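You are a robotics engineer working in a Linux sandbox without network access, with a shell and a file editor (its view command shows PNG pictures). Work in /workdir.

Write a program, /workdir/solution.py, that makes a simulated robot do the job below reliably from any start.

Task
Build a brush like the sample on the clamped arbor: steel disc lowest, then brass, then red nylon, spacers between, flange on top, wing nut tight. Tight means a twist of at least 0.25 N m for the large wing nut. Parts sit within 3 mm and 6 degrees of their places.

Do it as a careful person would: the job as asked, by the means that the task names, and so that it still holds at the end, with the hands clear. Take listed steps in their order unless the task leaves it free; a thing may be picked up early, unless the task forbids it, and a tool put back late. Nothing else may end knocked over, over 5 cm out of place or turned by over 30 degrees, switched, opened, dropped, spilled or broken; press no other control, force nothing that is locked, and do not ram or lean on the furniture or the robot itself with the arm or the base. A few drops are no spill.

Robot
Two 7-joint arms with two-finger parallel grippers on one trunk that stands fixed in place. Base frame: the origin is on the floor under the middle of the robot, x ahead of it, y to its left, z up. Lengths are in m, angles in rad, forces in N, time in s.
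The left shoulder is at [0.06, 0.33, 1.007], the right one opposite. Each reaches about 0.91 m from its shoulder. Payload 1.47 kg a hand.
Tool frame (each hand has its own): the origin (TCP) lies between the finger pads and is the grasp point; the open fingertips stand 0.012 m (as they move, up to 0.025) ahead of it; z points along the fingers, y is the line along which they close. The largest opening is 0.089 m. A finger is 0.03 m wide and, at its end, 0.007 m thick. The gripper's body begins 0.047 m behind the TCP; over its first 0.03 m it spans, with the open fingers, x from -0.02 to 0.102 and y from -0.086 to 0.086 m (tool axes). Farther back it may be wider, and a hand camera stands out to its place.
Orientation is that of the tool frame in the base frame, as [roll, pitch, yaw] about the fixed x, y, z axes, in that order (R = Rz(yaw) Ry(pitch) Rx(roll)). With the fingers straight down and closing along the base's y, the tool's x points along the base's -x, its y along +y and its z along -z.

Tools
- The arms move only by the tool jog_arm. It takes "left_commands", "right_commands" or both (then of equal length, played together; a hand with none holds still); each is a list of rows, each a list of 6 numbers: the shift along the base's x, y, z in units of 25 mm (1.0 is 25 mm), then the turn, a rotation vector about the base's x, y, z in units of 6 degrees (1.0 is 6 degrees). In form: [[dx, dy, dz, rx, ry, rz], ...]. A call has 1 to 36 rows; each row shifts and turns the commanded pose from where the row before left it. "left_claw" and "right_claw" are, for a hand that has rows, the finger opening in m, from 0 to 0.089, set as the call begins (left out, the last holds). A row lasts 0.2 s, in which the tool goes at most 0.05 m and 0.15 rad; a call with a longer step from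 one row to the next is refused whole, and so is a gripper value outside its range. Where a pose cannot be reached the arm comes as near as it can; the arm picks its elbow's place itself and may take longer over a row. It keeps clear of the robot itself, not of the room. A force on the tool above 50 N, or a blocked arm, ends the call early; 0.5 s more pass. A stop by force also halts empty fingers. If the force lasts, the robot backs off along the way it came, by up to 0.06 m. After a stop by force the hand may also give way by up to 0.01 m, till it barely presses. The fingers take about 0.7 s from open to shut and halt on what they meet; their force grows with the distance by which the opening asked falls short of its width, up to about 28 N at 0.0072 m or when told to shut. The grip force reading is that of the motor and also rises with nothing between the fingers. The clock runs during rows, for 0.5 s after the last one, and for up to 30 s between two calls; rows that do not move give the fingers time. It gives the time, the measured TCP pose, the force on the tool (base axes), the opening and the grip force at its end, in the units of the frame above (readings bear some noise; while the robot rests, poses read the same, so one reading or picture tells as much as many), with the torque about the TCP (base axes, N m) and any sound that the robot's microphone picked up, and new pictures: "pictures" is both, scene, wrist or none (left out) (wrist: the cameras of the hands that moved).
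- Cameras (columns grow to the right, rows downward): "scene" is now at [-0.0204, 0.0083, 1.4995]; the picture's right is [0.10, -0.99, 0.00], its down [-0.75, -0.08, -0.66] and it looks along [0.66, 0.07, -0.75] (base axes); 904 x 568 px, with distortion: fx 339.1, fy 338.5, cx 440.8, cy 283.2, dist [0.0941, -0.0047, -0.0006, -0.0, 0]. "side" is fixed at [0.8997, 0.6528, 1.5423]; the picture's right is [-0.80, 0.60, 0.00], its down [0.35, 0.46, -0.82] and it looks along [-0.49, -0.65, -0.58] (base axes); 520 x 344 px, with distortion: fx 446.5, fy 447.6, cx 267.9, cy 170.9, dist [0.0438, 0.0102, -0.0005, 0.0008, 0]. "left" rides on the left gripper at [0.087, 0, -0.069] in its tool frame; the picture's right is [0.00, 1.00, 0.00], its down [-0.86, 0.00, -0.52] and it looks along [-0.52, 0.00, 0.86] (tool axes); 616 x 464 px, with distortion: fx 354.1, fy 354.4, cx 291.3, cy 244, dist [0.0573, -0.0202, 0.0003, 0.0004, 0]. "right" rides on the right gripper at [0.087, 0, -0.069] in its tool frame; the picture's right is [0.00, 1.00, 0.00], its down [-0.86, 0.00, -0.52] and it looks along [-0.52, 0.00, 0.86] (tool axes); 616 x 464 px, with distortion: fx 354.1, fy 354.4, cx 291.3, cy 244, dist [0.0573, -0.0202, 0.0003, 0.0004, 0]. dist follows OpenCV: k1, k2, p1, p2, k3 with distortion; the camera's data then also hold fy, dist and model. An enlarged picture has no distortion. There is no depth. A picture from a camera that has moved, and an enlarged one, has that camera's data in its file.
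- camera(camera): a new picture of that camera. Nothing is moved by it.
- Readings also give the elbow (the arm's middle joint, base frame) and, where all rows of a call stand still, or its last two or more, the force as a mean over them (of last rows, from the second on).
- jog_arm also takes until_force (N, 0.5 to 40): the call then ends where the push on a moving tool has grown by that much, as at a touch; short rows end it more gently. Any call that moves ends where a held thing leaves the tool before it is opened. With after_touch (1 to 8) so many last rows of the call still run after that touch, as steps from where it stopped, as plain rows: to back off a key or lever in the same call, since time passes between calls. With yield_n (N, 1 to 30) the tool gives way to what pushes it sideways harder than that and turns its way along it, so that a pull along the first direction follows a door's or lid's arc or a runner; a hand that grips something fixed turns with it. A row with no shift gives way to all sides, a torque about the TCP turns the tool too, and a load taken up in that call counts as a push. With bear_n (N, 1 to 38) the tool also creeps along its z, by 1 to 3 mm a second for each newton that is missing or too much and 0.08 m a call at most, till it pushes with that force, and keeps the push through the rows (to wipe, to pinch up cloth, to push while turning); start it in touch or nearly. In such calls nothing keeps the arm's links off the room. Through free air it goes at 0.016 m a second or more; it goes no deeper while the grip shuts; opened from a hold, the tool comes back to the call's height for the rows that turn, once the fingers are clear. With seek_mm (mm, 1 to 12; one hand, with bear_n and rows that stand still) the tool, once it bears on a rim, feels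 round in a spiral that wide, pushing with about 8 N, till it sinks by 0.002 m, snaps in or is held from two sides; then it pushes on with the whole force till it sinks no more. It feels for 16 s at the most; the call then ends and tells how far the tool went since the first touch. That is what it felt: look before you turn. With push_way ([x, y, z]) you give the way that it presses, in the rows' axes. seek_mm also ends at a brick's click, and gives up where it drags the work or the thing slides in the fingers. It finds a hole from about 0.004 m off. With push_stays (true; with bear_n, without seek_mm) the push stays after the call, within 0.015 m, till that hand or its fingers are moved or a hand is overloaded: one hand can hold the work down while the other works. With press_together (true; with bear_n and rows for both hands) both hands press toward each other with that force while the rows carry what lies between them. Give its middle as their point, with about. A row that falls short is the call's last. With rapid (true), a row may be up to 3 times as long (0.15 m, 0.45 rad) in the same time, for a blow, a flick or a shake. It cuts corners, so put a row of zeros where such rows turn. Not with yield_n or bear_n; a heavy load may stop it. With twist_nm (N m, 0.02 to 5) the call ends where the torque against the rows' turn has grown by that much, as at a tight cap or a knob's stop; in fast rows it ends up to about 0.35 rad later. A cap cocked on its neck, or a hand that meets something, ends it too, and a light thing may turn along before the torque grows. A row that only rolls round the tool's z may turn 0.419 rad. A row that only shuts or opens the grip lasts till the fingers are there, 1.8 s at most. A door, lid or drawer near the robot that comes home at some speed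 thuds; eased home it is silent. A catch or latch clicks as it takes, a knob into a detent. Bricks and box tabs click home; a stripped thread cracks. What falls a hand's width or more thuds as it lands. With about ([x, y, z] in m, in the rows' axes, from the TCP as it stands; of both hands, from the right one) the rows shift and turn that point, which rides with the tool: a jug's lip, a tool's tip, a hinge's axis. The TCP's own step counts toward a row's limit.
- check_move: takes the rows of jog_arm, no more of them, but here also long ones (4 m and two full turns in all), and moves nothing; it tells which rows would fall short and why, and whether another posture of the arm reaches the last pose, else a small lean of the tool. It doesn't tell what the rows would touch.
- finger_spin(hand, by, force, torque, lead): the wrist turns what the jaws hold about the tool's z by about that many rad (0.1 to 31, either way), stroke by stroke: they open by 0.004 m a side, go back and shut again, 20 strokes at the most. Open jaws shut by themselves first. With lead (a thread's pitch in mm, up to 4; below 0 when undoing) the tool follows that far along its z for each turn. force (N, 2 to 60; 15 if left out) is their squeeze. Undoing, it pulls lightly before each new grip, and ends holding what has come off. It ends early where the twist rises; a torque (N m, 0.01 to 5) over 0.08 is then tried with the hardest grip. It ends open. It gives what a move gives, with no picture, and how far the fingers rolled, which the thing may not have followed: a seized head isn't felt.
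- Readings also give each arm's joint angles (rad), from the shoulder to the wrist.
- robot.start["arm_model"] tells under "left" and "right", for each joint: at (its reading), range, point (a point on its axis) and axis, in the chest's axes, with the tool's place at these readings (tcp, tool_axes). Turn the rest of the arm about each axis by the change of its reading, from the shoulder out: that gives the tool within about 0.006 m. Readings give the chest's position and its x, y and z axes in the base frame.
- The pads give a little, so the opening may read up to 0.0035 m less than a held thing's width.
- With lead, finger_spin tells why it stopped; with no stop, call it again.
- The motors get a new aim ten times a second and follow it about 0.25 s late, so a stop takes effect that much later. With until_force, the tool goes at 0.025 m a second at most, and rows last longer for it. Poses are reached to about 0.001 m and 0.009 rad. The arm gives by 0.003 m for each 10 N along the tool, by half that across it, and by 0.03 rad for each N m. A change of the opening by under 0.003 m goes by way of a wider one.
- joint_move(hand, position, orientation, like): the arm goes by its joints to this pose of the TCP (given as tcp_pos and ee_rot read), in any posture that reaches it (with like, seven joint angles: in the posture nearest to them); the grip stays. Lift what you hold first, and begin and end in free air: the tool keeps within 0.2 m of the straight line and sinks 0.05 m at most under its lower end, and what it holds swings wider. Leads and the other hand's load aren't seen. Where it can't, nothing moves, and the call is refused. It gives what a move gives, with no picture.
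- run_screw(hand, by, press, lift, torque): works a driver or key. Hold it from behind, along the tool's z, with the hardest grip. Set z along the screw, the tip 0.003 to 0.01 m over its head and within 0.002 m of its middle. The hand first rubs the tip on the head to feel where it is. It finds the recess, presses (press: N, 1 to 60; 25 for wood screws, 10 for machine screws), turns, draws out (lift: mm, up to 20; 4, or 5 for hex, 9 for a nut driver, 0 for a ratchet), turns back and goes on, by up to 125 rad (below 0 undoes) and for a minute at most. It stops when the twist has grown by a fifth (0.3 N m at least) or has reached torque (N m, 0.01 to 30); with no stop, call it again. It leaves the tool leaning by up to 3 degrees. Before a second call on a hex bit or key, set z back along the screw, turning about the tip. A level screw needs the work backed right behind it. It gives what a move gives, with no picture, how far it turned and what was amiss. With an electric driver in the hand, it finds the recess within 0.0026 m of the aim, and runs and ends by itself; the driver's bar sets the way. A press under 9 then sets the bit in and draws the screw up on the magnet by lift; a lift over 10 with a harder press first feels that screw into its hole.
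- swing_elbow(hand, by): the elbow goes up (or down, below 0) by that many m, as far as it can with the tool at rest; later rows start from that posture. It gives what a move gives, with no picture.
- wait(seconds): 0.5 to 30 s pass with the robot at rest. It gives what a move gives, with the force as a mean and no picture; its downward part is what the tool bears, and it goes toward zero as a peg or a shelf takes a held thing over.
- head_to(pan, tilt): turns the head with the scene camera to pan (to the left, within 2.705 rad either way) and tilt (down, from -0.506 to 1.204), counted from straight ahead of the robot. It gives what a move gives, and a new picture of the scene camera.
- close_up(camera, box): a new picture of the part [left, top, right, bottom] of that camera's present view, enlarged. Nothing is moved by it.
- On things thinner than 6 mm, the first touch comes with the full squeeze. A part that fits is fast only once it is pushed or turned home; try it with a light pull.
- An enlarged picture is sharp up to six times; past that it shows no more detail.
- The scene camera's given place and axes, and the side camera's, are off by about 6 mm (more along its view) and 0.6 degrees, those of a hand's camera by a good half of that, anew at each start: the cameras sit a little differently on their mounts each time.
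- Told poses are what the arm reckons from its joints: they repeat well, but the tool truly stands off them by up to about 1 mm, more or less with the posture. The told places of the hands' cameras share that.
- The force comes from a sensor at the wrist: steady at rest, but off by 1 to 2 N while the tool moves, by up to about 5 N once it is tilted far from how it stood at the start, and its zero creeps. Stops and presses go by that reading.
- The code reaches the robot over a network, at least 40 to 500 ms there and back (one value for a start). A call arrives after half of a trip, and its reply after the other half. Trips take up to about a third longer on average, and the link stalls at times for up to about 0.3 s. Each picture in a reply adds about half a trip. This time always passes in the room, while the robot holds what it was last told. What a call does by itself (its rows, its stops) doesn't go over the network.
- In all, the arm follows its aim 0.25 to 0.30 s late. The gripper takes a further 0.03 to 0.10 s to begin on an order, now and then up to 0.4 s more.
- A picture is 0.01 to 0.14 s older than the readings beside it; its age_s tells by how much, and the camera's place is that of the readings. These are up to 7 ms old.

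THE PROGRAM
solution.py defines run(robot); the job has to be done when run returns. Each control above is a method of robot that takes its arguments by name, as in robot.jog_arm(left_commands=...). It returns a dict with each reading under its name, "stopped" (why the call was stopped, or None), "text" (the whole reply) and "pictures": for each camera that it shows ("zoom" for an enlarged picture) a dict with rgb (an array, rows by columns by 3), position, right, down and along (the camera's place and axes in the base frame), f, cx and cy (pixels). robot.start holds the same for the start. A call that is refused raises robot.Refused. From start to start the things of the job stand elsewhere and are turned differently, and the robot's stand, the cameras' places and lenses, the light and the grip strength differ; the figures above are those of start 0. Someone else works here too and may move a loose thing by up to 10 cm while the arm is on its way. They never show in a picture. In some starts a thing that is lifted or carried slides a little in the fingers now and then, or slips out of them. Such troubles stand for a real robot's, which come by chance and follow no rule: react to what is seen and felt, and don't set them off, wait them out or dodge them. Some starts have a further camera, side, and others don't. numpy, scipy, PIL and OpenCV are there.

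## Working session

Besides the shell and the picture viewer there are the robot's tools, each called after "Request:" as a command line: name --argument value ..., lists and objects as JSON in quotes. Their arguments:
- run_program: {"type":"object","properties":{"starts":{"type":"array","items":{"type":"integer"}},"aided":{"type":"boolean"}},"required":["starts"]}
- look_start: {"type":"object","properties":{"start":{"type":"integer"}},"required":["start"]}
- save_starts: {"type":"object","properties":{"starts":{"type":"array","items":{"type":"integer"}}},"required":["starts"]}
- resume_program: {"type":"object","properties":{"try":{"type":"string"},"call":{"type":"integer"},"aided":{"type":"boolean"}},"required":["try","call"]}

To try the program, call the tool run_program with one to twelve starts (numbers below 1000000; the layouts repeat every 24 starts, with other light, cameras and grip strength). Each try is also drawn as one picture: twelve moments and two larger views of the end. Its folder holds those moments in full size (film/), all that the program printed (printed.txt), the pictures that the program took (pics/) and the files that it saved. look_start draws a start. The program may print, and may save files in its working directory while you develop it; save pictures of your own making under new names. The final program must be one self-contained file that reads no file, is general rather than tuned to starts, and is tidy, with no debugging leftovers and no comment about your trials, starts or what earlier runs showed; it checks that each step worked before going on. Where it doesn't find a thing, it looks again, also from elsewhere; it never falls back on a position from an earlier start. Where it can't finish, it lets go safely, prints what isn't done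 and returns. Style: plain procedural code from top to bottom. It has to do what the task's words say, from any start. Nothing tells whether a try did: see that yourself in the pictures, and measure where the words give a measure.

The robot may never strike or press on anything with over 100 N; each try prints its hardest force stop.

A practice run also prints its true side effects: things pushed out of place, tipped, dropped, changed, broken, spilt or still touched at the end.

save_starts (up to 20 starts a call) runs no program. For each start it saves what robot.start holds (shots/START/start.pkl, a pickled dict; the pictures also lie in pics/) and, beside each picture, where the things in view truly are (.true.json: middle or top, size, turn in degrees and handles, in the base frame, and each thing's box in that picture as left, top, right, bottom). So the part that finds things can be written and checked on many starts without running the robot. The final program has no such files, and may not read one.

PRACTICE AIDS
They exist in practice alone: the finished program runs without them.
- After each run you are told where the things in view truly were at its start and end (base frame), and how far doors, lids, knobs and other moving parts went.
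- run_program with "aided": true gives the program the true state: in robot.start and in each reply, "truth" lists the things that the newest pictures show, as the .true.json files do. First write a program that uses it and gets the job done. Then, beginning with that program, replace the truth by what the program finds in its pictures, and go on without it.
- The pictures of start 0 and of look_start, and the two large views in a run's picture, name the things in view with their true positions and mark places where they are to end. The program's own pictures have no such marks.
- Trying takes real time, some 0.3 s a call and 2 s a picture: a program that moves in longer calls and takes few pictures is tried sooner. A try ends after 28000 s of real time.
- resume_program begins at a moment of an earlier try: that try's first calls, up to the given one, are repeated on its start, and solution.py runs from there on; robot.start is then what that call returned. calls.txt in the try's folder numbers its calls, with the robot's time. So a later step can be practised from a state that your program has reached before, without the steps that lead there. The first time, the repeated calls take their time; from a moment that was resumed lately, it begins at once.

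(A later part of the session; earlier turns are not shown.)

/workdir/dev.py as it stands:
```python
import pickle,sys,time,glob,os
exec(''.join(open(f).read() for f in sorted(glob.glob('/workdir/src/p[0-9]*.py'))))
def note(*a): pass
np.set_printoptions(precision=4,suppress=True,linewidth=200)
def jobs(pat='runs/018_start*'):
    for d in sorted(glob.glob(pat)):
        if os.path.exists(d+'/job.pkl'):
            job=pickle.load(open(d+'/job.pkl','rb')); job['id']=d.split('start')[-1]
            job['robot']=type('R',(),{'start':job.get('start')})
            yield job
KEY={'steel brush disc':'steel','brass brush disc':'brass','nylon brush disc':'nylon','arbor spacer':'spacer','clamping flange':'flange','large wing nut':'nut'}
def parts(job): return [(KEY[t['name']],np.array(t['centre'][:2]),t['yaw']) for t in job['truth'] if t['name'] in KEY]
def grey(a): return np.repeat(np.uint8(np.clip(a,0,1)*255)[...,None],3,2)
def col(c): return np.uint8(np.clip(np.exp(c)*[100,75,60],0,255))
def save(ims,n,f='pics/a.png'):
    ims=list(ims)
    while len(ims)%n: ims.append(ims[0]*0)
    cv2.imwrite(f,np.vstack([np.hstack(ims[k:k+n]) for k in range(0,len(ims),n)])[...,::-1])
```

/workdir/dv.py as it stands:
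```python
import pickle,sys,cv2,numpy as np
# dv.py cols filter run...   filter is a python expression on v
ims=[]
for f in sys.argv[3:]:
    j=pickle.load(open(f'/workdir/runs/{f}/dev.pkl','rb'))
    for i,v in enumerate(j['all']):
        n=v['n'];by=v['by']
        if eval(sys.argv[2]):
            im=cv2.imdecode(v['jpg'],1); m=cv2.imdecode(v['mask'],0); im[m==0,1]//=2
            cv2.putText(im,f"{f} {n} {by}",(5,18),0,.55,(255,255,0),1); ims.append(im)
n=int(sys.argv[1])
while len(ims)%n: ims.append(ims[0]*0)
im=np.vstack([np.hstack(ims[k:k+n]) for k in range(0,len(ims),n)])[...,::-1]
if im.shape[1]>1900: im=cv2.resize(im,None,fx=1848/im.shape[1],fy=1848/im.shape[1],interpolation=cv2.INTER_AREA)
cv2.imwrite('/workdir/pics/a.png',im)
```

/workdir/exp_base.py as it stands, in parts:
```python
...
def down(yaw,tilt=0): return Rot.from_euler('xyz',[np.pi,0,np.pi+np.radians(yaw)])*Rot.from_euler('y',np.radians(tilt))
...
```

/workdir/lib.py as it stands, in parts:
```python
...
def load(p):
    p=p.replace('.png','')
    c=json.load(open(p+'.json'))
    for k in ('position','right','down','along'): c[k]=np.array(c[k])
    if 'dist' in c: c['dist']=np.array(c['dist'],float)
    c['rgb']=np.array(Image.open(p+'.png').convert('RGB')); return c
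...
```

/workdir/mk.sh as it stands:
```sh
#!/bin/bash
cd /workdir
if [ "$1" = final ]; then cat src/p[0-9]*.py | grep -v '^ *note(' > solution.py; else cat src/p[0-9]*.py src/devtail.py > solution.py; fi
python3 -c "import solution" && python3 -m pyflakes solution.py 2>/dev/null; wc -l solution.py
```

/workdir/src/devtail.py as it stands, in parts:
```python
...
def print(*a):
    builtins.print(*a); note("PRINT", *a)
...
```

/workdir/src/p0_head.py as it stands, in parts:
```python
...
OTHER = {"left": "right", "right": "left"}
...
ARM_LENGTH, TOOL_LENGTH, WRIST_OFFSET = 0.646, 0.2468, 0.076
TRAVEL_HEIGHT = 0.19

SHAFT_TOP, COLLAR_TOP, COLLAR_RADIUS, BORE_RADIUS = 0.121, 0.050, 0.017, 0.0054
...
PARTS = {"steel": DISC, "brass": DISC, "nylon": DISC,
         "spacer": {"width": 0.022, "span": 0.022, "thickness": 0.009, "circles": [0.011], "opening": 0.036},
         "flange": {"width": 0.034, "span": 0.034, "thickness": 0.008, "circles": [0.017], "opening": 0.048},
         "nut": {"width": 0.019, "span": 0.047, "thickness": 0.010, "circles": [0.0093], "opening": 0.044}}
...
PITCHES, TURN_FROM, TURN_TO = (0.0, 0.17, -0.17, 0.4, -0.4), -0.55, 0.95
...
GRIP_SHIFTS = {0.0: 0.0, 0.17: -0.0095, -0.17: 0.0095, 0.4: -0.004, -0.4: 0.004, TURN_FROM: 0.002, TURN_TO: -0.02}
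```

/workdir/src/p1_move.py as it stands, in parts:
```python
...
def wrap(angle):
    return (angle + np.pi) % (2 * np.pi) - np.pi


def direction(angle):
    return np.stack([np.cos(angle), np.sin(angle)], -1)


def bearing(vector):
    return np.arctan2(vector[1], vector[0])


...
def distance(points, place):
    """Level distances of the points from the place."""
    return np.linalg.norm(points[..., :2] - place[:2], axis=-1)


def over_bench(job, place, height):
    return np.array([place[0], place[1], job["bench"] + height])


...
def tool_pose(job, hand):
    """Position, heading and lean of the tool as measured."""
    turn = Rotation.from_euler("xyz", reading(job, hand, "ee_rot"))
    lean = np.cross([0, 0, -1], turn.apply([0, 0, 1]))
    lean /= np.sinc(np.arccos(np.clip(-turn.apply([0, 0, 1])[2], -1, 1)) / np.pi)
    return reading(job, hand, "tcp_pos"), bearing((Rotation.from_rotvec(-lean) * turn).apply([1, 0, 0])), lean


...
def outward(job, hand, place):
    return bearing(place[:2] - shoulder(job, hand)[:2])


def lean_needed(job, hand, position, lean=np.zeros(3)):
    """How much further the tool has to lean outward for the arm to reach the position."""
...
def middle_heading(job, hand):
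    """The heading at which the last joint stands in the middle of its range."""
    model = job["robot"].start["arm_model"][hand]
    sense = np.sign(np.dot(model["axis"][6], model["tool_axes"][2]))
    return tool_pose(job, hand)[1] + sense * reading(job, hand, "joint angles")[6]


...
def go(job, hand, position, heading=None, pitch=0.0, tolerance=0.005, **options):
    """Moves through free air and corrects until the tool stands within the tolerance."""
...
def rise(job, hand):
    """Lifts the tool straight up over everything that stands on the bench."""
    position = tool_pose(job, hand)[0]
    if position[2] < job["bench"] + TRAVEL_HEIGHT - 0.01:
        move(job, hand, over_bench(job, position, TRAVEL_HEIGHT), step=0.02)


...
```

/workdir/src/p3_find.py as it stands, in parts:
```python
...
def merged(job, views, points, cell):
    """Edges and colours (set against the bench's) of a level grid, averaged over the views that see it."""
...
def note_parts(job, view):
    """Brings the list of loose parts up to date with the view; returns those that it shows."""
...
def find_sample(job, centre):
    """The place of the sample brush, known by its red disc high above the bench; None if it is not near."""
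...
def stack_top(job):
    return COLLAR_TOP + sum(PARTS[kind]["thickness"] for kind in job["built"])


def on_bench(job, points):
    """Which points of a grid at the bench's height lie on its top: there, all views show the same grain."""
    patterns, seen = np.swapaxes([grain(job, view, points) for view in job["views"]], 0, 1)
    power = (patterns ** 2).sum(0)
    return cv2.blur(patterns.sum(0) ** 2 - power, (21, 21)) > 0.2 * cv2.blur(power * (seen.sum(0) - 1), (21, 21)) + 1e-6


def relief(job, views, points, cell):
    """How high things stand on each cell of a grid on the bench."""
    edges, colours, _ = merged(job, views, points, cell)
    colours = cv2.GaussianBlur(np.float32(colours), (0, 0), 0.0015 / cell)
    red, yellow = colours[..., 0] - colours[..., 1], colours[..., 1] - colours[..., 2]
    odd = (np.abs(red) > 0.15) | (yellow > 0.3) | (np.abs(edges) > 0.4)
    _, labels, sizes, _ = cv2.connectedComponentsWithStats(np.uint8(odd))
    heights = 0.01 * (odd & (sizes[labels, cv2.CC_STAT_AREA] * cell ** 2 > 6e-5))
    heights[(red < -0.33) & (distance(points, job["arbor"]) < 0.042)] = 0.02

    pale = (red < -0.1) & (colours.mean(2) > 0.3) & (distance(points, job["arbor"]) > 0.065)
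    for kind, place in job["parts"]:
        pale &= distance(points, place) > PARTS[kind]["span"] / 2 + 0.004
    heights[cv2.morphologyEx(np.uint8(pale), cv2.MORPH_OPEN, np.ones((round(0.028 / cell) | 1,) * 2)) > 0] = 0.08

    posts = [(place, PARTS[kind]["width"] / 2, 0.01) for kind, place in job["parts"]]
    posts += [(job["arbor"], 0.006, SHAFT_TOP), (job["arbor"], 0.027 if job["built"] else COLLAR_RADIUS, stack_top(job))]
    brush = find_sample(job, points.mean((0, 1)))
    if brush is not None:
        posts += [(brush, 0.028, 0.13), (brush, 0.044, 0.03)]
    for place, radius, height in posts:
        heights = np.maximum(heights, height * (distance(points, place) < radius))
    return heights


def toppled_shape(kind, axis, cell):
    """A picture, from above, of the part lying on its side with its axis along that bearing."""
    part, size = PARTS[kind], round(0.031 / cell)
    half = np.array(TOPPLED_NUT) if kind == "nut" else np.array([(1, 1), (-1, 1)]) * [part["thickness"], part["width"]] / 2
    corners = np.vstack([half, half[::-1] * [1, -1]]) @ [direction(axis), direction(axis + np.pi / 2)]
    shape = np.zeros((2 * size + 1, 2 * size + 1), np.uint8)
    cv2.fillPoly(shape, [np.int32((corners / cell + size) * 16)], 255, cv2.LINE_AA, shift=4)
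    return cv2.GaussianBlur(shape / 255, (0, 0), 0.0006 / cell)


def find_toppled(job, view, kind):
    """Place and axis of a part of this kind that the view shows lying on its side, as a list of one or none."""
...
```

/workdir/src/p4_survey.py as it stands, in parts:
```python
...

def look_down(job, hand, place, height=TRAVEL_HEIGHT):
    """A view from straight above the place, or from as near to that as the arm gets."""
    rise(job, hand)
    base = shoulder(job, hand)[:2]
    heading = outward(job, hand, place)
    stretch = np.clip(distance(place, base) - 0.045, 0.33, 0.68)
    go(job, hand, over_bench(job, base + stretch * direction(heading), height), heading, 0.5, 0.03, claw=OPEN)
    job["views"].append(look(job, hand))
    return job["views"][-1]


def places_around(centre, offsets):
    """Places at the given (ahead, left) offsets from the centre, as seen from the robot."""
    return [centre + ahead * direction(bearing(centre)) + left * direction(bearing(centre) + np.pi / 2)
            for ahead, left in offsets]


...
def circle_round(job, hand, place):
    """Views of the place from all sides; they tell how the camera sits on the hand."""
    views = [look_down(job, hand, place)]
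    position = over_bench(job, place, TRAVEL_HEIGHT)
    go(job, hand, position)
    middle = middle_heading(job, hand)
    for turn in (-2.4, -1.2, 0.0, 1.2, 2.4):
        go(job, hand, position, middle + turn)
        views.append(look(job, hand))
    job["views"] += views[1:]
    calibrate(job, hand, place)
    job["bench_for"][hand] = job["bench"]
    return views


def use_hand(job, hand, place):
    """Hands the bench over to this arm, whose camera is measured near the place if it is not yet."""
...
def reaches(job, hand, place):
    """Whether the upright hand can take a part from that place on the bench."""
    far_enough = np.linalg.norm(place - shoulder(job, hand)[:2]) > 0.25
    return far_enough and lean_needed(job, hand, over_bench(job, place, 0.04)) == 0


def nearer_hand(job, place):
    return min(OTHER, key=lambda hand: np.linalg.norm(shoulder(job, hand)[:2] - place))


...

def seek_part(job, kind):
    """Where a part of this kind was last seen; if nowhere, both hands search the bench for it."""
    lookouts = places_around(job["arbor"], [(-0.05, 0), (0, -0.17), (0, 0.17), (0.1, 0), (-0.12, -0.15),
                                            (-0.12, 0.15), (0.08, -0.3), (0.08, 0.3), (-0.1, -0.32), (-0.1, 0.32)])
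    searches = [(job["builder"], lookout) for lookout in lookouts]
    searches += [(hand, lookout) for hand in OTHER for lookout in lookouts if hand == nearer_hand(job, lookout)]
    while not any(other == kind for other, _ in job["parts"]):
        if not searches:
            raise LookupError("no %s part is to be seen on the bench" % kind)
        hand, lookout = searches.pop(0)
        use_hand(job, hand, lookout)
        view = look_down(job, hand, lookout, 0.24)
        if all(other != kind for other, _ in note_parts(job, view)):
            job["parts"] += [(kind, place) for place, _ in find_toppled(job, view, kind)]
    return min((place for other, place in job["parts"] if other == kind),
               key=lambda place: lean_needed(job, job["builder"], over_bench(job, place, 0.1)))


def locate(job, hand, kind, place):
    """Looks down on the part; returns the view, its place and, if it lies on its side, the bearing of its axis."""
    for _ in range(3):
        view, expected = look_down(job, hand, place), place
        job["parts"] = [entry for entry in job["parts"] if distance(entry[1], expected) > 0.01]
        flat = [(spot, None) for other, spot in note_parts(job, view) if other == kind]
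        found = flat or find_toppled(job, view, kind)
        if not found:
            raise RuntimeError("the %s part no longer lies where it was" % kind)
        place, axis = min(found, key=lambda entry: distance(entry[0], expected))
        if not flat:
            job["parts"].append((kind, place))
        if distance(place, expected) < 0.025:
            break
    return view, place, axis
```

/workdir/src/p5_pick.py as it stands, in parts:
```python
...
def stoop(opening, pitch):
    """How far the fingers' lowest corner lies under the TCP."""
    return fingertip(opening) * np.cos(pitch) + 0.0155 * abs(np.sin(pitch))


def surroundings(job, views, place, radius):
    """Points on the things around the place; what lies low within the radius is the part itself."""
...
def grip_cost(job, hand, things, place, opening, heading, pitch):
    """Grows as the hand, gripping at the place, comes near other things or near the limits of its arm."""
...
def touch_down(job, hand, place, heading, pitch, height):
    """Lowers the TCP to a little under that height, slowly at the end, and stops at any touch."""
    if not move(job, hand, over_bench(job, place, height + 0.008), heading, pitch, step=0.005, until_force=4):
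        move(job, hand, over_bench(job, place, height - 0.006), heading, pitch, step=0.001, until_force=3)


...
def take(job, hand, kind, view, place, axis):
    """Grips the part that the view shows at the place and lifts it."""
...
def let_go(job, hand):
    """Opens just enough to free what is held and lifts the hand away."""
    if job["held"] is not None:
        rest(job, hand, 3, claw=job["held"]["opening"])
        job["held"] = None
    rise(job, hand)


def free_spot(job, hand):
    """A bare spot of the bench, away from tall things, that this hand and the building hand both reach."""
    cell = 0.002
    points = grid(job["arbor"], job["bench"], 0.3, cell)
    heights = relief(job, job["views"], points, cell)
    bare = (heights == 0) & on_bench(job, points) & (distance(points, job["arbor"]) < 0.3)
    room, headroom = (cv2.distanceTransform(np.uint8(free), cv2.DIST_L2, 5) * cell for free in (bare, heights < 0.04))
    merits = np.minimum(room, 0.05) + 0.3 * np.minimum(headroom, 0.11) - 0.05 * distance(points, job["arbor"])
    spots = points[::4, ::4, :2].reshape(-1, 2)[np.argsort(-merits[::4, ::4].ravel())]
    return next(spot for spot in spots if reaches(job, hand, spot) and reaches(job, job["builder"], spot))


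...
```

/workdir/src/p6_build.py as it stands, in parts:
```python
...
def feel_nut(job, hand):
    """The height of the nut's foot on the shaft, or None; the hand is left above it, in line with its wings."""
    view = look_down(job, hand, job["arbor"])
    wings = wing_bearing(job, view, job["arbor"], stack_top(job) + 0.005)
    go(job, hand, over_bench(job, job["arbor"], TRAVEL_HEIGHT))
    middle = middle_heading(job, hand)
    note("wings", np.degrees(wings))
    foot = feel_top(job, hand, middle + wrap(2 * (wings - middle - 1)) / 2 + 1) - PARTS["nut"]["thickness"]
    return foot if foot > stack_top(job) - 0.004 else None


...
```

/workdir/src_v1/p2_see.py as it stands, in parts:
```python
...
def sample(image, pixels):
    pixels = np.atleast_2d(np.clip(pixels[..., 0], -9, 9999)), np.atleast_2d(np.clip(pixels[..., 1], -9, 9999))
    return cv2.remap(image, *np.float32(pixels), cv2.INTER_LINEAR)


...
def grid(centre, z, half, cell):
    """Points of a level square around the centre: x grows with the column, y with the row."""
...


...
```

```bash
cd /workdir && python3 dv.py 3 '(f[-3:]=="242" and n in(159,165,4,6)) or (f[-3:]=="250" and n in (119,121))' 031_start242 031_start250; python3 - <<'EOF'
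import pickle
j=pickle.load(open('/workdir/runs/031_start242/dev.pkl','rb'))
print([(v['n'],v['by']) for v in j['all']][:14])
for t in j['all'][-1]['truth']+j['start']['truth']: print({k:v for k,v in t.items() if k in('name','centre','size','yaw')})
EOF
```

```text
[(3, 'look_down'), (5, 'look_down'), (7, 'look_down'), (9, 'look_down'), (12, 'circle_round'), (14, 'circle_round'), (16, 'circle_round'), (18, 'circle_round'), (20, 'circle_round'), (22, 'look_down'), (26, 'close_look'), (35, 'aim_bore'), (51, 'look_down'), (55, 'close_look')]
{'name': 'steel brush disc', 'centre': [0.495, -0.01, 0.905], 'size': [0.052, 0.052, 0.01], 'yaw': -176.0}
{'name': 'arbor spacer', 'centre': [0.495, -0.01, 0.933], 'size': [0.022, 0.022, 0.009], 'yaw': 118.0}
{'name': 'brass brush disc', 'centre': [0.495, -0.01, 0.924], 'size': [0.052, 0.052, 0.01], 'yaw': 70.0}
{'name': 'arbor spacer', 'centre': [0.495, -0.01, 0.914], 'size': [0.022, 0.022, 0.009], 'yaw': -44.0}
{'name': 'nylon brush disc', 'centre': [0.495, -0.01, 0.943], 'size': [0.052, 0.052, 0.01], 'yaw': -112.0}
{'name': 'clamping flange', 'centre': [0.495, -0.01, 0.952], 'size': [0.034, 0.034, 0.008], 'yaw': -97.0}
{'name': 'large wing nut', 'centre': [0.495, -0.01, 0.967], 'size': [0.047, 0.019, 0.022], 'yaw': 23.0}
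{'name': 'safety goggles', 'centre': [0.63, -0.12, 0.887], 'size': [0.164, 0.159, 0.076], 'yaw': -90.0}
{'name': 'mounted brush sample', 'centre': [0.525, -0.262, 0.915], 'size': [0.07, 0.07, 0.13], 'yaw': -97.0}
{'name': 'wire wheel switch', 'centre': [0.717, -0.038, 0.885]}
{'name': 'steel bar', 'centre': [0.59, 0.18, 0.856], 'size': [0.2, 0.025, 0.012], 'yaw': -90.0}
{'name': 'steel bar', 'centre': [0.64, 0.18, 0.856], 'size': [0.2, 0.025, 0.012], 'yaw': -87.0}
{'name': 'wire wheel', 'centre': [0.8, 0.052, 0.98]}
{'name': 'steel brush disc', 'centre': [0.423, 0.046, 0.855], 'size': [0.052, 0.052, 0.01], 'yaw': -97.0}
{'name': 'arbor spacer', 'centre': [0.488, -0.109, 0.854], 'size': [0.022, 0.022, 0.009], 'yaw': -62.0}
{'name': 'brass brush disc', 'centre': [0.478, 0.193, 0.855], 'size': [0.052, 0.052, 0.01], 'yaw': 1.0}
{'name': 'arbor spacer', 'centre': [0.373, 0.128, 0.854], 'size': [0.022, 0.022, 0.009], 'yaw': -84.0}
{'name': 'nylon brush disc', 'centre': [0.629, 0.009, 0.855], 'size': [0.052, 0.052, 0.01], 'yaw': -88.0}
{'name': 'clamping flange', 'centre': [0.459, -0.175, 0.854], 'size': [0.034, 0.034, 0.008], 'yaw': -3.0}
{'name': 'large wing nut', 'centre': [0.377, -0.189, 0.861], 'size': [0.047, 0.019, 0.022], 'yaw': -64.0}
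{'name': 'mounted brush sample', 'centre': [0.525, -0.262, 0.915], 'size': [0.07, 0.07, 0.13], 'yaw': -97.0}
{'name': 'safety goggles', 'centre': [0.63, -0.12, 0.887], 'size': [0.164, 0.159, 0.076], 'yaw': -90.0}
```

View /workdir/pics/a.png

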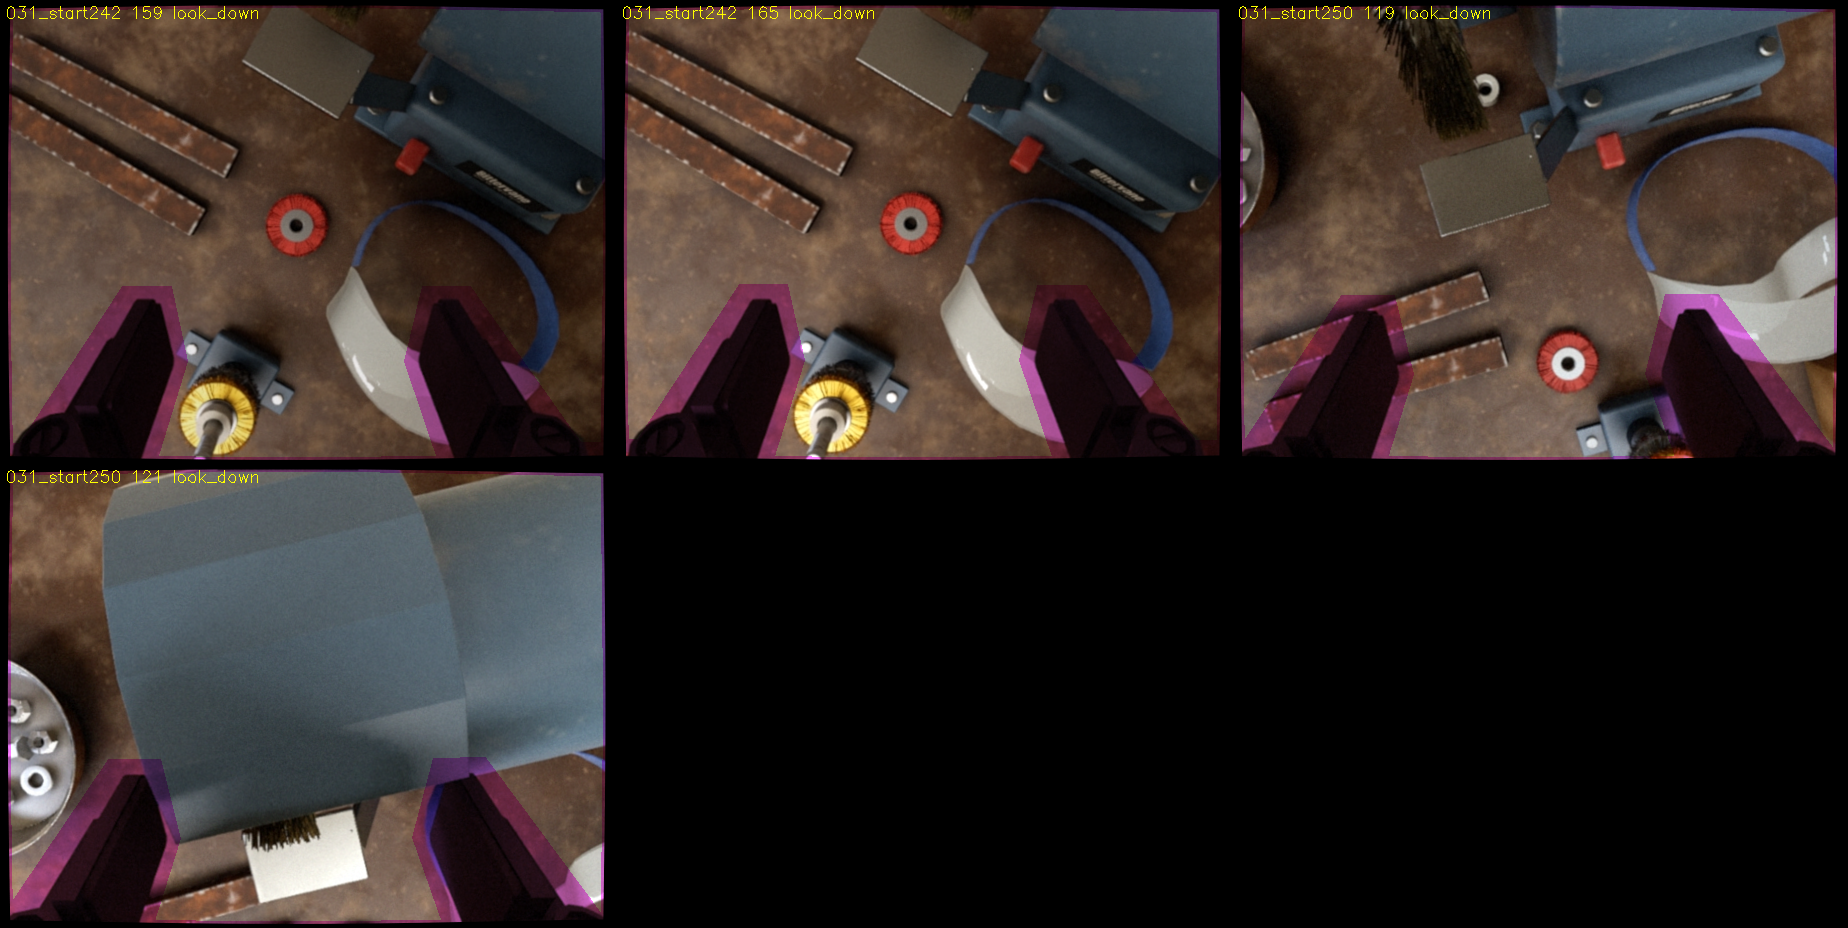

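```bash
cd /workdir && python3 - <<'EOF'
def sub(f,a,b):
    s=open(f).read(); assert s.count(a)==1,(f,a,s.count(a)); open(f,'w').write(s.replace(a,b))
def between(f,a,b,new):
    s=open(f).read(); i=s.index(a); j=s.index(b,i) if b else len(s); open(f,'w').write(s[:i]+new+s[j:])
sub('src/p0_head.py','TRAVEL_HEIGHT = 0.19\n','TRAVEL_HEIGHT, LOOK_HEIGHT = 0.19, 0.26\n')
f='src/p3_find.py'
between(f,'def relief','def toppled_shape','''def bulky(cells, cell):
    """Those of the cells that belong to a broad patch."""
    return cv2.morphologyEx(np.uint8(cells), cv2.MORPH_OPEN, np.ones((round(0.028 / cell) | 1,) * 2)) > 0


def relief(job, views, points, cell):
    """How high things stand on each cell of a grid: small things, goggles, grinder, arbor and sample."""
    edges, colours, _ = merged(job, views, points, cell)
    colours = cv2.GaussianBlur(np.float32(colours), (0, 0), 0.0015 / cell)
    red, yellow = colours[..., 0] - colours[..., 1], colours[..., 1] - colours[..., 2]
    odd = (np.abs(red) > 0.15) | (yellow > 0.3) | (np.abs(edges) > 0.4)
    _, labels, sizes, _ = cv2.connectedComponentsWithStats(np.uint8(odd))
    heights = 0.01 * (odd & (sizes[labels, cv2.CC_STAT_AREA] * cell ** 2 > 6e-5))
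    heights[(red < -0.33) & (distance(points, job["arbor"]) < 0.042)] = 0.02

    unknown = distance(points, job["arbor"]) > 0.065
    for kind, place in job["parts"]:
        unknown &= distance(points, place) > PARTS[kind]["span"] / 2 + 0.004
    heights[bulky(unknown & (red < -0.1) & (colours.mean(2) > 0.3), cell)] = 0.08

    aloft = cv2.GaussianBlur(np.float32(merged(job, views, points + [0, 0, 0.1], cell)[1]), (0, 0), 0.003 / cell)
    behind = (points[..., :2] - job["arbor"]) @ direction(bearing(job["arbor"])) > 0.15
    heights[bulky(unknown & behind & (aloft[..., 0] - aloft[..., 1] < -0.1), cell)] = 0.12

    posts = [(place, PARTS[kind]["width"] / 2, 0.01) for kind, place in job["parts"]]
    posts += [(job["arbor"], 0.006, SHAFT_TOP), (job["arbor"], 0.027 if job["built"] else COLLAR_RADIUS, stack_top(job))]
    brush = find_sample(job, points.mean((0, 1)))
    if brush is not None:
        posts += [(brush, 0.028, 0.13), (brush, 0.044, 0.03)]
    for place, radius, height in posts:
        heights = np.maximum(heights, height * (distance(points, place) < radius))
    return heights


''')
f='src/p4_survey.py'
sub(f,'def look_down(job, hand, place, height=TRAVEL_HEIGHT):','def look_down(job, hand, place, height=LOOK_HEIGHT):')
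sub(f,'    views = [look_down(job, hand, place)]\n','    views = [look_down(job, hand, place, TRAVEL_HEIGHT)]\n')
between(f,'def seek_part',None,'''def locate(job, hand, kind, place):
    """Looks down on the part. Returns the view, its place and, if it lies on its side, its axis; None if it is gone."""
    for _ in range(3):
        view, expected = look_down(job, hand, place), place
        job["parts"] = [entry for entry in job["parts"] if distance(entry[1], expected) > 0.01]
        flat = [(spot, None) for other, spot in note_parts(job, view) if other == kind]
        found = flat or find_toppled(job, view, kind)
        if not found:
            return None
        place, axis = min(found, key=lambda entry: distance(entry[0], expected))
        if not flat:
            job["parts"].append((kind, place))
        if distance(place, expected) < 0.025:
            break
    return view, place, axis


def taking_hand(job, place):
    return job["builder"] if reaches(job, job["builder"], place) else nearer_hand(job, place)


def seek_part(job, kind):
    """Locates a part of this kind where one was last seen; failing that, both hands search the bench for it."""
    lookouts = places_around(job["arbor"], [(-0.05, 0), (0, -0.17), (0, 0.17), (0.1, 0), (-0.12, -0.15),
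                                            (-0.12, 0.15), (0.08, -0.3), (0.08, 0.3), (-0.1, -0.32), (-0.1, 0.32)])
    searches = [(job["builder"], lookout) for lookout in lookouts]
    searches += [(hand, lookout) for hand in OTHER for lookout in lookouts if hand == nearer_hand(job, lookout)]
    for _ in range(50):
        known = [place for other, place in job["parts"] if other == kind]
        if known:
            place = min(known, key=lambda place: lean_needed(job, job["builder"], over_bench(job, place, 0.1)))
            use_hand(job, taking_hand(job, place), place)
            found = locate(job, job["hand"], kind, place)
            if found and (reaches(job, job["hand"], found[1]) or job["hand"] == taking_hand(job, found[1])):
                return found
        elif searches:
            hand, lookout = searches.pop(0)
            use_hand(job, hand, lookout)
            view = look_down(job, hand, lookout)
            if all(other != kind for other, _ in note_parts(job, view)):
                job["parts"] += [(kind, place) for place, _ in find_toppled(job, view, kind)]
    raise LookupError("no %s part is to be seen on the bench" % kind)
''')
f='src/p5_pick.py'
between(f,'def free_spot',None,'''def free_spot(job, hand, blocked):
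    """A bare spot of the bench, away from tall things, that this hand and the building hand both reach."""
    cell = 0.002
    points = grid(job["arbor"], job["bench"], 0.3, cell)
    heights = relief(job, job["views"], points, cell)
    for place in blocked:
        heights[distance(points, place) < 0.02] = 0.1
    bare = (heights == 0) & on_bench(job, points) & (distance(points, job["arbor"]) < 0.3)
    room, headroom = (cv2.distanceTransform(np.uint8(free), cv2.DIST_L2, 5) * cell for free in (bare, heights < 0.04))
    merits = np.minimum(room, 0.05) + 0.3 * np.minimum(headroom, 0.11) - 0.05 * distance(points, job["arbor"])
    spots = points[::4, ::4, :2].reshape(-1, 2)[np.argsort(-merits[::4, ::4].ravel())]
    return next(spot for spot in spots if reaches(job, hand, spot) and reaches(job, job["builder"], spot))


def bring_down(job, hand, place):
    """Lowers the held part at the place, a toppled one turned over or ready for that; tells whether it is down."""
    held = job["held"]
    pitch = TURN_TO if held["pitch"] == TURN_FROM else held["pitch"]
    rise(job, hand)
    go(job, hand, over_bench(job, place, TRAVEL_HEIGHT), middle_heading(job, hand))
    things = surroundings(job, job["views"], place, 0.0)
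    headings = middle_heading(job, hand) + np.arange(-2.4, 2.41, 0.1)
    costs = np.array([grip_cost(job, hand, things, place, held["opening"], heading, pitch) for heading in headings])
    if held["axis"] is not None and pitch != TURN_TO:
        costs += (np.abs(wrap(headings + held["axis"] - outward(job, hand, place))) - 2.3) ** 2
    heading = headings[costs.argmin()]
    note("aside", place, heading - outward(job, hand, place), pitch, costs.min())
    stand = place + GRIP_SHIFTS[pitch] * direction(heading)
    go(job, hand, over_bench(job, stand, TRAVEL_HEIGHT), heading)
    go(job, hand, over_bench(job, stand, TRAVEL_HEIGHT), heading, pitch)
    touch_down(job, hand, stand, heading, pitch, stoop(held["width"], pitch))
    note("down", (tool_pose(job, hand)[0][2] - job["bench"] - stoop(held["width"], pitch)) * 1000)
    return tool_pose(job, hand)[0][2] < job["bench"] + stoop(held["width"], pitch) + 0.025


def set_aside(job, hand):
    """Lays the held part on a free spot."""
    spots = [free_spot(job, hand, [])]
    while not bring_down(job, hand, spots[-1]):
        if len(spots) > 3:
            raise RuntimeError("no spot is free for the %s part" % job["held"]["kind"])
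        spots.append(free_spot(job, hand, spots))
    job["parts"].insert(0, (job["held"]["kind"], spots[-1]))
    let_go(job, hand)


def fetch(job, kind):
    """Gets a part upright into the building hand; one that is far off, hemmed in or toppled is first set aside."""
    for _ in range(5):
        view, place, axis = seek_part(job, kind)
        take(job, job["hand"], kind, view, place, axis)
        if job["hand"] == job["builder"] and job["held"]["upright"]:
            return
        set_aside(job, job["hand"])
    raise RuntimeError("the %s part cannot be gripped upright" % kind)
''')
sub('src/p6_build.py','view = look_down(job, hand, job["arbor"])','view = look_down(job, hand, job["arbor"], TRAVEL_HEIGHT)')
EOF
./mk.sh; cat > dd.py <<'EOF'
from dev import *
def unpack(v): return dict(v,rgb=cv2.imdecode(v['jpg'],1),seen=cv2.imdecode(v['mask'],0))
def devs(pat):
    for f in sorted(glob.glob('runs/'+pat+'/dev.pkl')):
        job=pickle.load(open(f,'rb')); job['id']=f.split('start')[1].split('/')[0]; job['robot']=type('R',(),{'start':job['start']})
        job['all']=[unpack(v) for v in job['all']]
        yield job
def outline(im,H):
    for lo,c in ((.005,(0,255,0)),(.015,(0,255,255)),(.04,(255,0,255)),(.1,(255,255,255))):
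        cv2.drawContours(im,cv2.findContours(np.uint8(H>lo),cv2.RETR_LIST,cv2.CHAIN_APPROX_NONE)[0],-1,c,1)
EOF
cat > t6.py <<'EOF'
from dd import *
ims=[]
for job in devs('031*'):
    V=[v for v in job['all'] if v['by'] in('look_down','circle_round')]
    job['views']=V[:12]; job['parts']=[]; job['built']=[]
    for v in job['views']: note_parts(job,v)
    P=grid(job['arbor'],job['bench'],.3,.002); H=relief(job,job['views'],P,.002)
    im=col(merged(job,job['views'],P,.002)[1]); outline(im,H)
    im[~on_bench(job,P)]//=2
    for h,c in (('left',(255,255,0)),('right',(255,0,0))):
        s=(free_spot(job,h,[])-P[0,0,:2])/.002; cv2.circle(im,(int(s[0]),int(s[1])),13+(h=='left'),c,1)
    ims.append(im[::-1])
    v=max(V[9:],key=lambda v:(v['position'][:2]-job['arbor'])@direction(bearing(job['arbor']))-.5*abs((v['position'][:2]-job['arbor'])@direction(bearing(job['arbor'])+np.pi/2)))
    job['parts']=[];note_parts(job,v); H=relief(job,[v],P,.002); im=col(merged(job,[v],P,.002)[1]); outline(im,H); ims.append(im[::-1])
save(ims,6)
EOF
python3 t6.py
```

```text
1124 solution.py
```

View /workdir/pics/a.png

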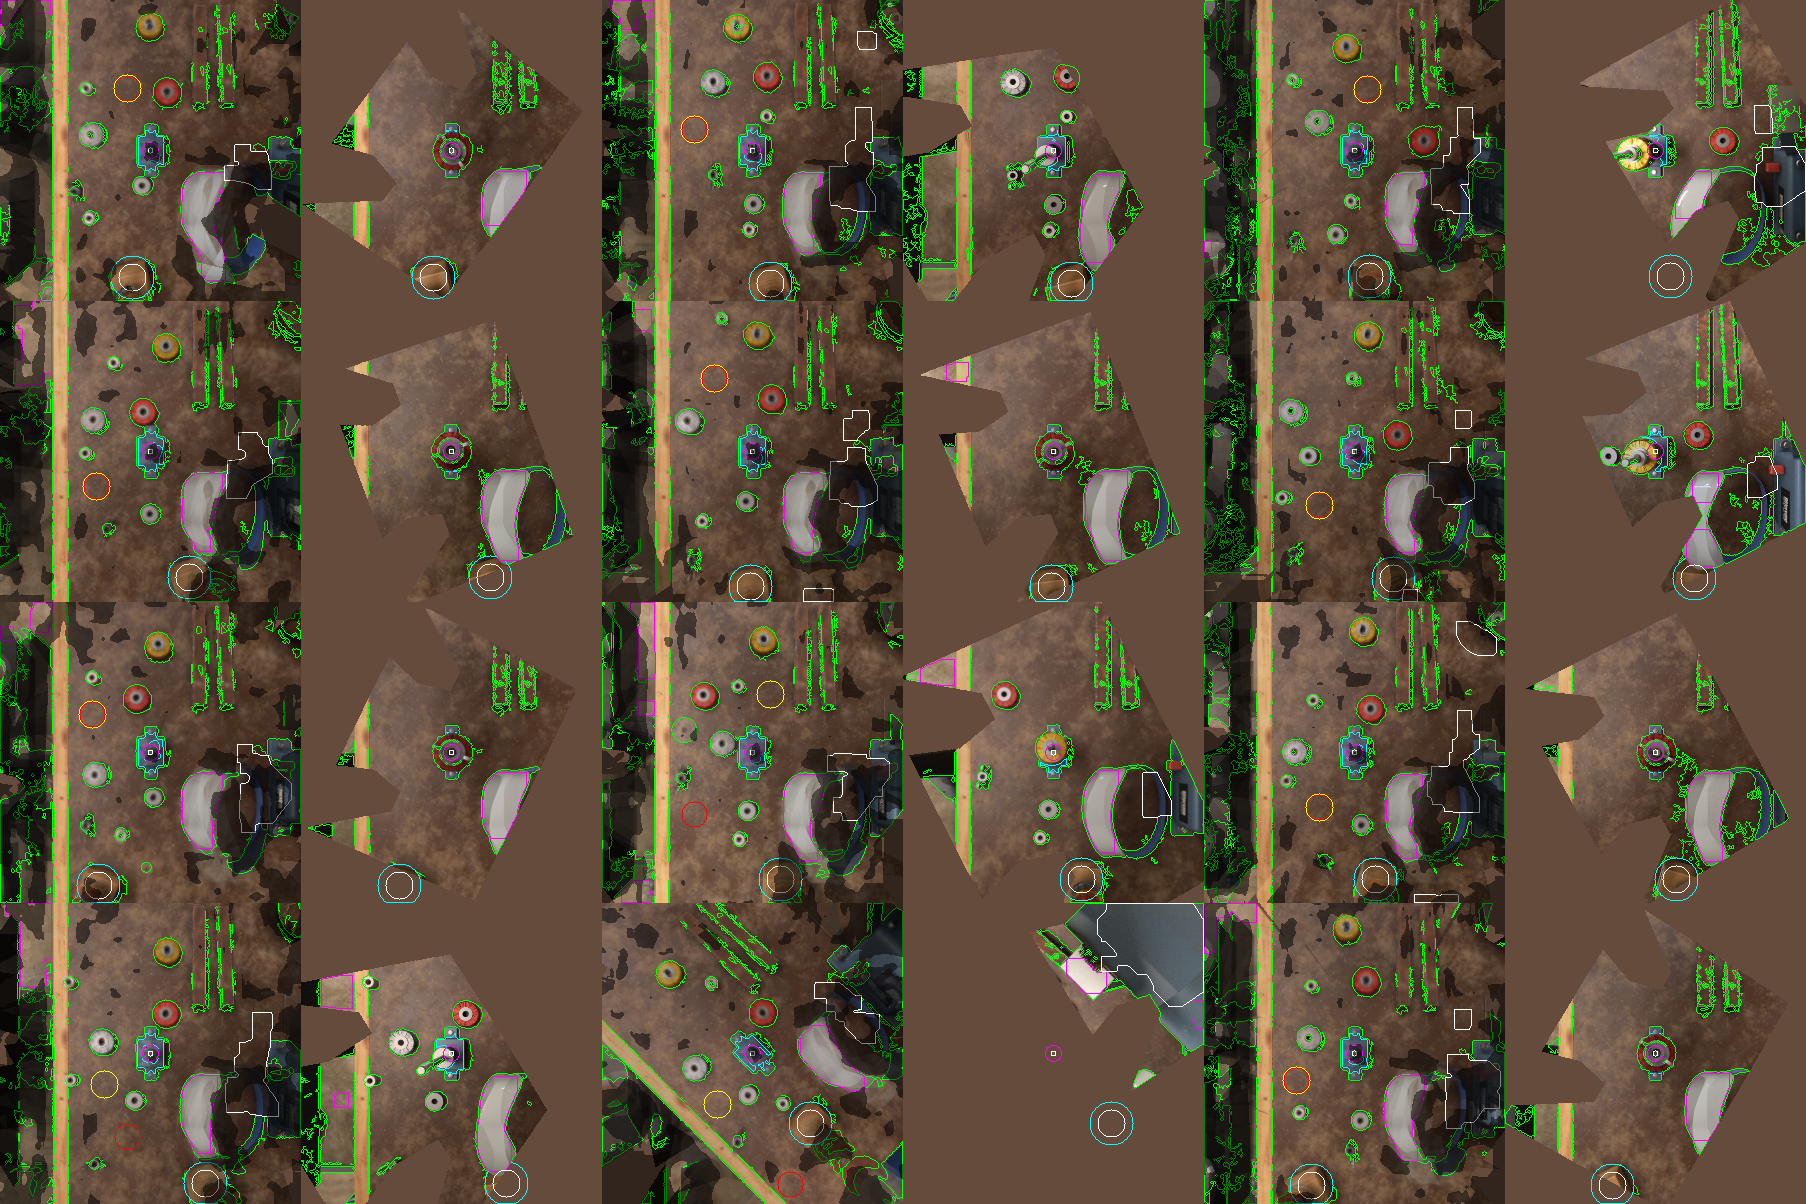

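```bash
cd /workdir && cat > t7.py <<'EOF'
from dd import *
G=[];F=[]
for job in devs('031*'):
    if job['id']=='250': continue
    V=[v for v in job['all'] if v['by'] in('look_down',)]
    P=grid(job['arbor'],job['bench']+.008,.3,.002); rel=P[...,:2]-job['arbor']
    g=[];f=[]
    for v in V[:12]:
        c=cv2.GaussianBlur(np.float32(merged(job,[v],P,.002)[1]),(0,0),.75); red=c[...,0]-c[...,1]
        m=bulky((red<-.1)&(c.mean(2)>.3),.002)
        d=np.dstack([red,c[...,0]-c[...,2],c.mean(2)])
        g.append(d[m&(rel[...,0]>.04)&(rel[...,0]<.15)&(rel[...,1]<-.03)]); f.append(d[m&(rel[...,0]<-.15)])
    g=np.vstack(g);f=np.vstack(f)
    print(job['id'],np.percentile(g,[5,50,98],axis=0).T.round(2).ravel(),'|',len(f),len(f) and np.percentile(f,[2,50,95],axis=0).T.round(2).ravel())
EOF
python3 t7.py
```

```text
240 [-0.28 -0.26 -0.17 -0.5  -0.47 -0.33  0.43  0.68  0.89] | 5023 [-0.25 -0.13 -0.11 -0.5  -0.16 -0.11  0.32  0.47  0.67]
241 [-0.27 -0.25 -0.19 -0.46 -0.43 -0.32  0.43  0.71  0.88] | 3762 [-0.17 -0.13 -0.12 -0.24 -0.14 -0.09  0.33  0.46  0.65]
242 [-0.28 -0.25 -0.19 -0.49 -0.44 -0.33  0.43  0.72  0.96] | 1973 [-0.23 -0.13 -0.11 -0.45 -0.16 -0.1   0.33  0.5   0.62]
243 [-0.27 -0.25 -0.18 -0.48 -0.43 -0.32  0.42  0.67  0.85] | 5897 [-0.19 -0.13 -0.11 -0.32 -0.14 -0.09  0.32  0.43  0.53]
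244 [-0.28 -0.26 -0.2  -0.49 -0.45 -0.34  0.42  0.68  0.87] | 6540 [-0.21 -0.12 -0.11 -0.23 -0.14 -0.07  0.33  0.51  0.78]
245 [-0.28 -0.26 -0.19 -0.51 -0.46 -0.33  0.42  0.71  0.9 ] | 1813 [-0.22 -0.15 -0.13 -0.26 -0.18 -0.04  0.33  0.51  0.84]
246 [-0.27 -0.25 -0.18 -0.48 -0.45 -0.32  0.45  0.75  0.95] | 4642 [-0.25 -0.13 -0.11 -0.49 -0.14 -0.1   0.32  0.43  0.6 ]
247 [-0.29 -0.26 -0.17 -0.48 -0.46 -0.31  0.47  0.79  0.94] | 11027 [-0.21 -0.14 -0.12 -0.44 -0.14 -0.1   0.32  0.43  0.6 ]
248 [-0.27 -0.25 -0.18 -0.47 -0.44 -0.32  0.41  0.7   0.87] | 4460 [-0.17 -0.12 -0.11 -0.24 -0.15 -0.1   0.32  0.53  0.72]
249 [-0.26 -0.25 -0.19 -0.44 -0.43 -0.32  0.42  0.7   0.84] | 4923 [-0.18 -0.14 -0.12 -0.26 -0.17 -0.09  0.33  0.47  0.67]
251 [-0.28 -0.25 -0.18 -0.47 -0.44 -0.32  0.45  0.74  0.9 ] | 6086 [-0.25 -0.13 -0.11 -0.49 -0.15 -0.1   0.33  0.45  0.62]
```

```bash
cd /workdir && sed -i 's/heights\[bulky(unknown & (red < -0.1) & (colours.mean(2) > 0.3), cell)\] = 0.08/heights[bulky(unknown \& (red + yellow < -0.28) \& (colours.mean(2) > 0.3), cell)] = 0.08/' src/p3_find.py && grep -n "= 0.08" src/p3_find.py && ./mk.sh
```

```text
153:    heights[bulky(unknown & (red + yellow < -0.28) & (colours.mean(2) > 0.3), cell)] = 0.08
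1124 solution.py
```

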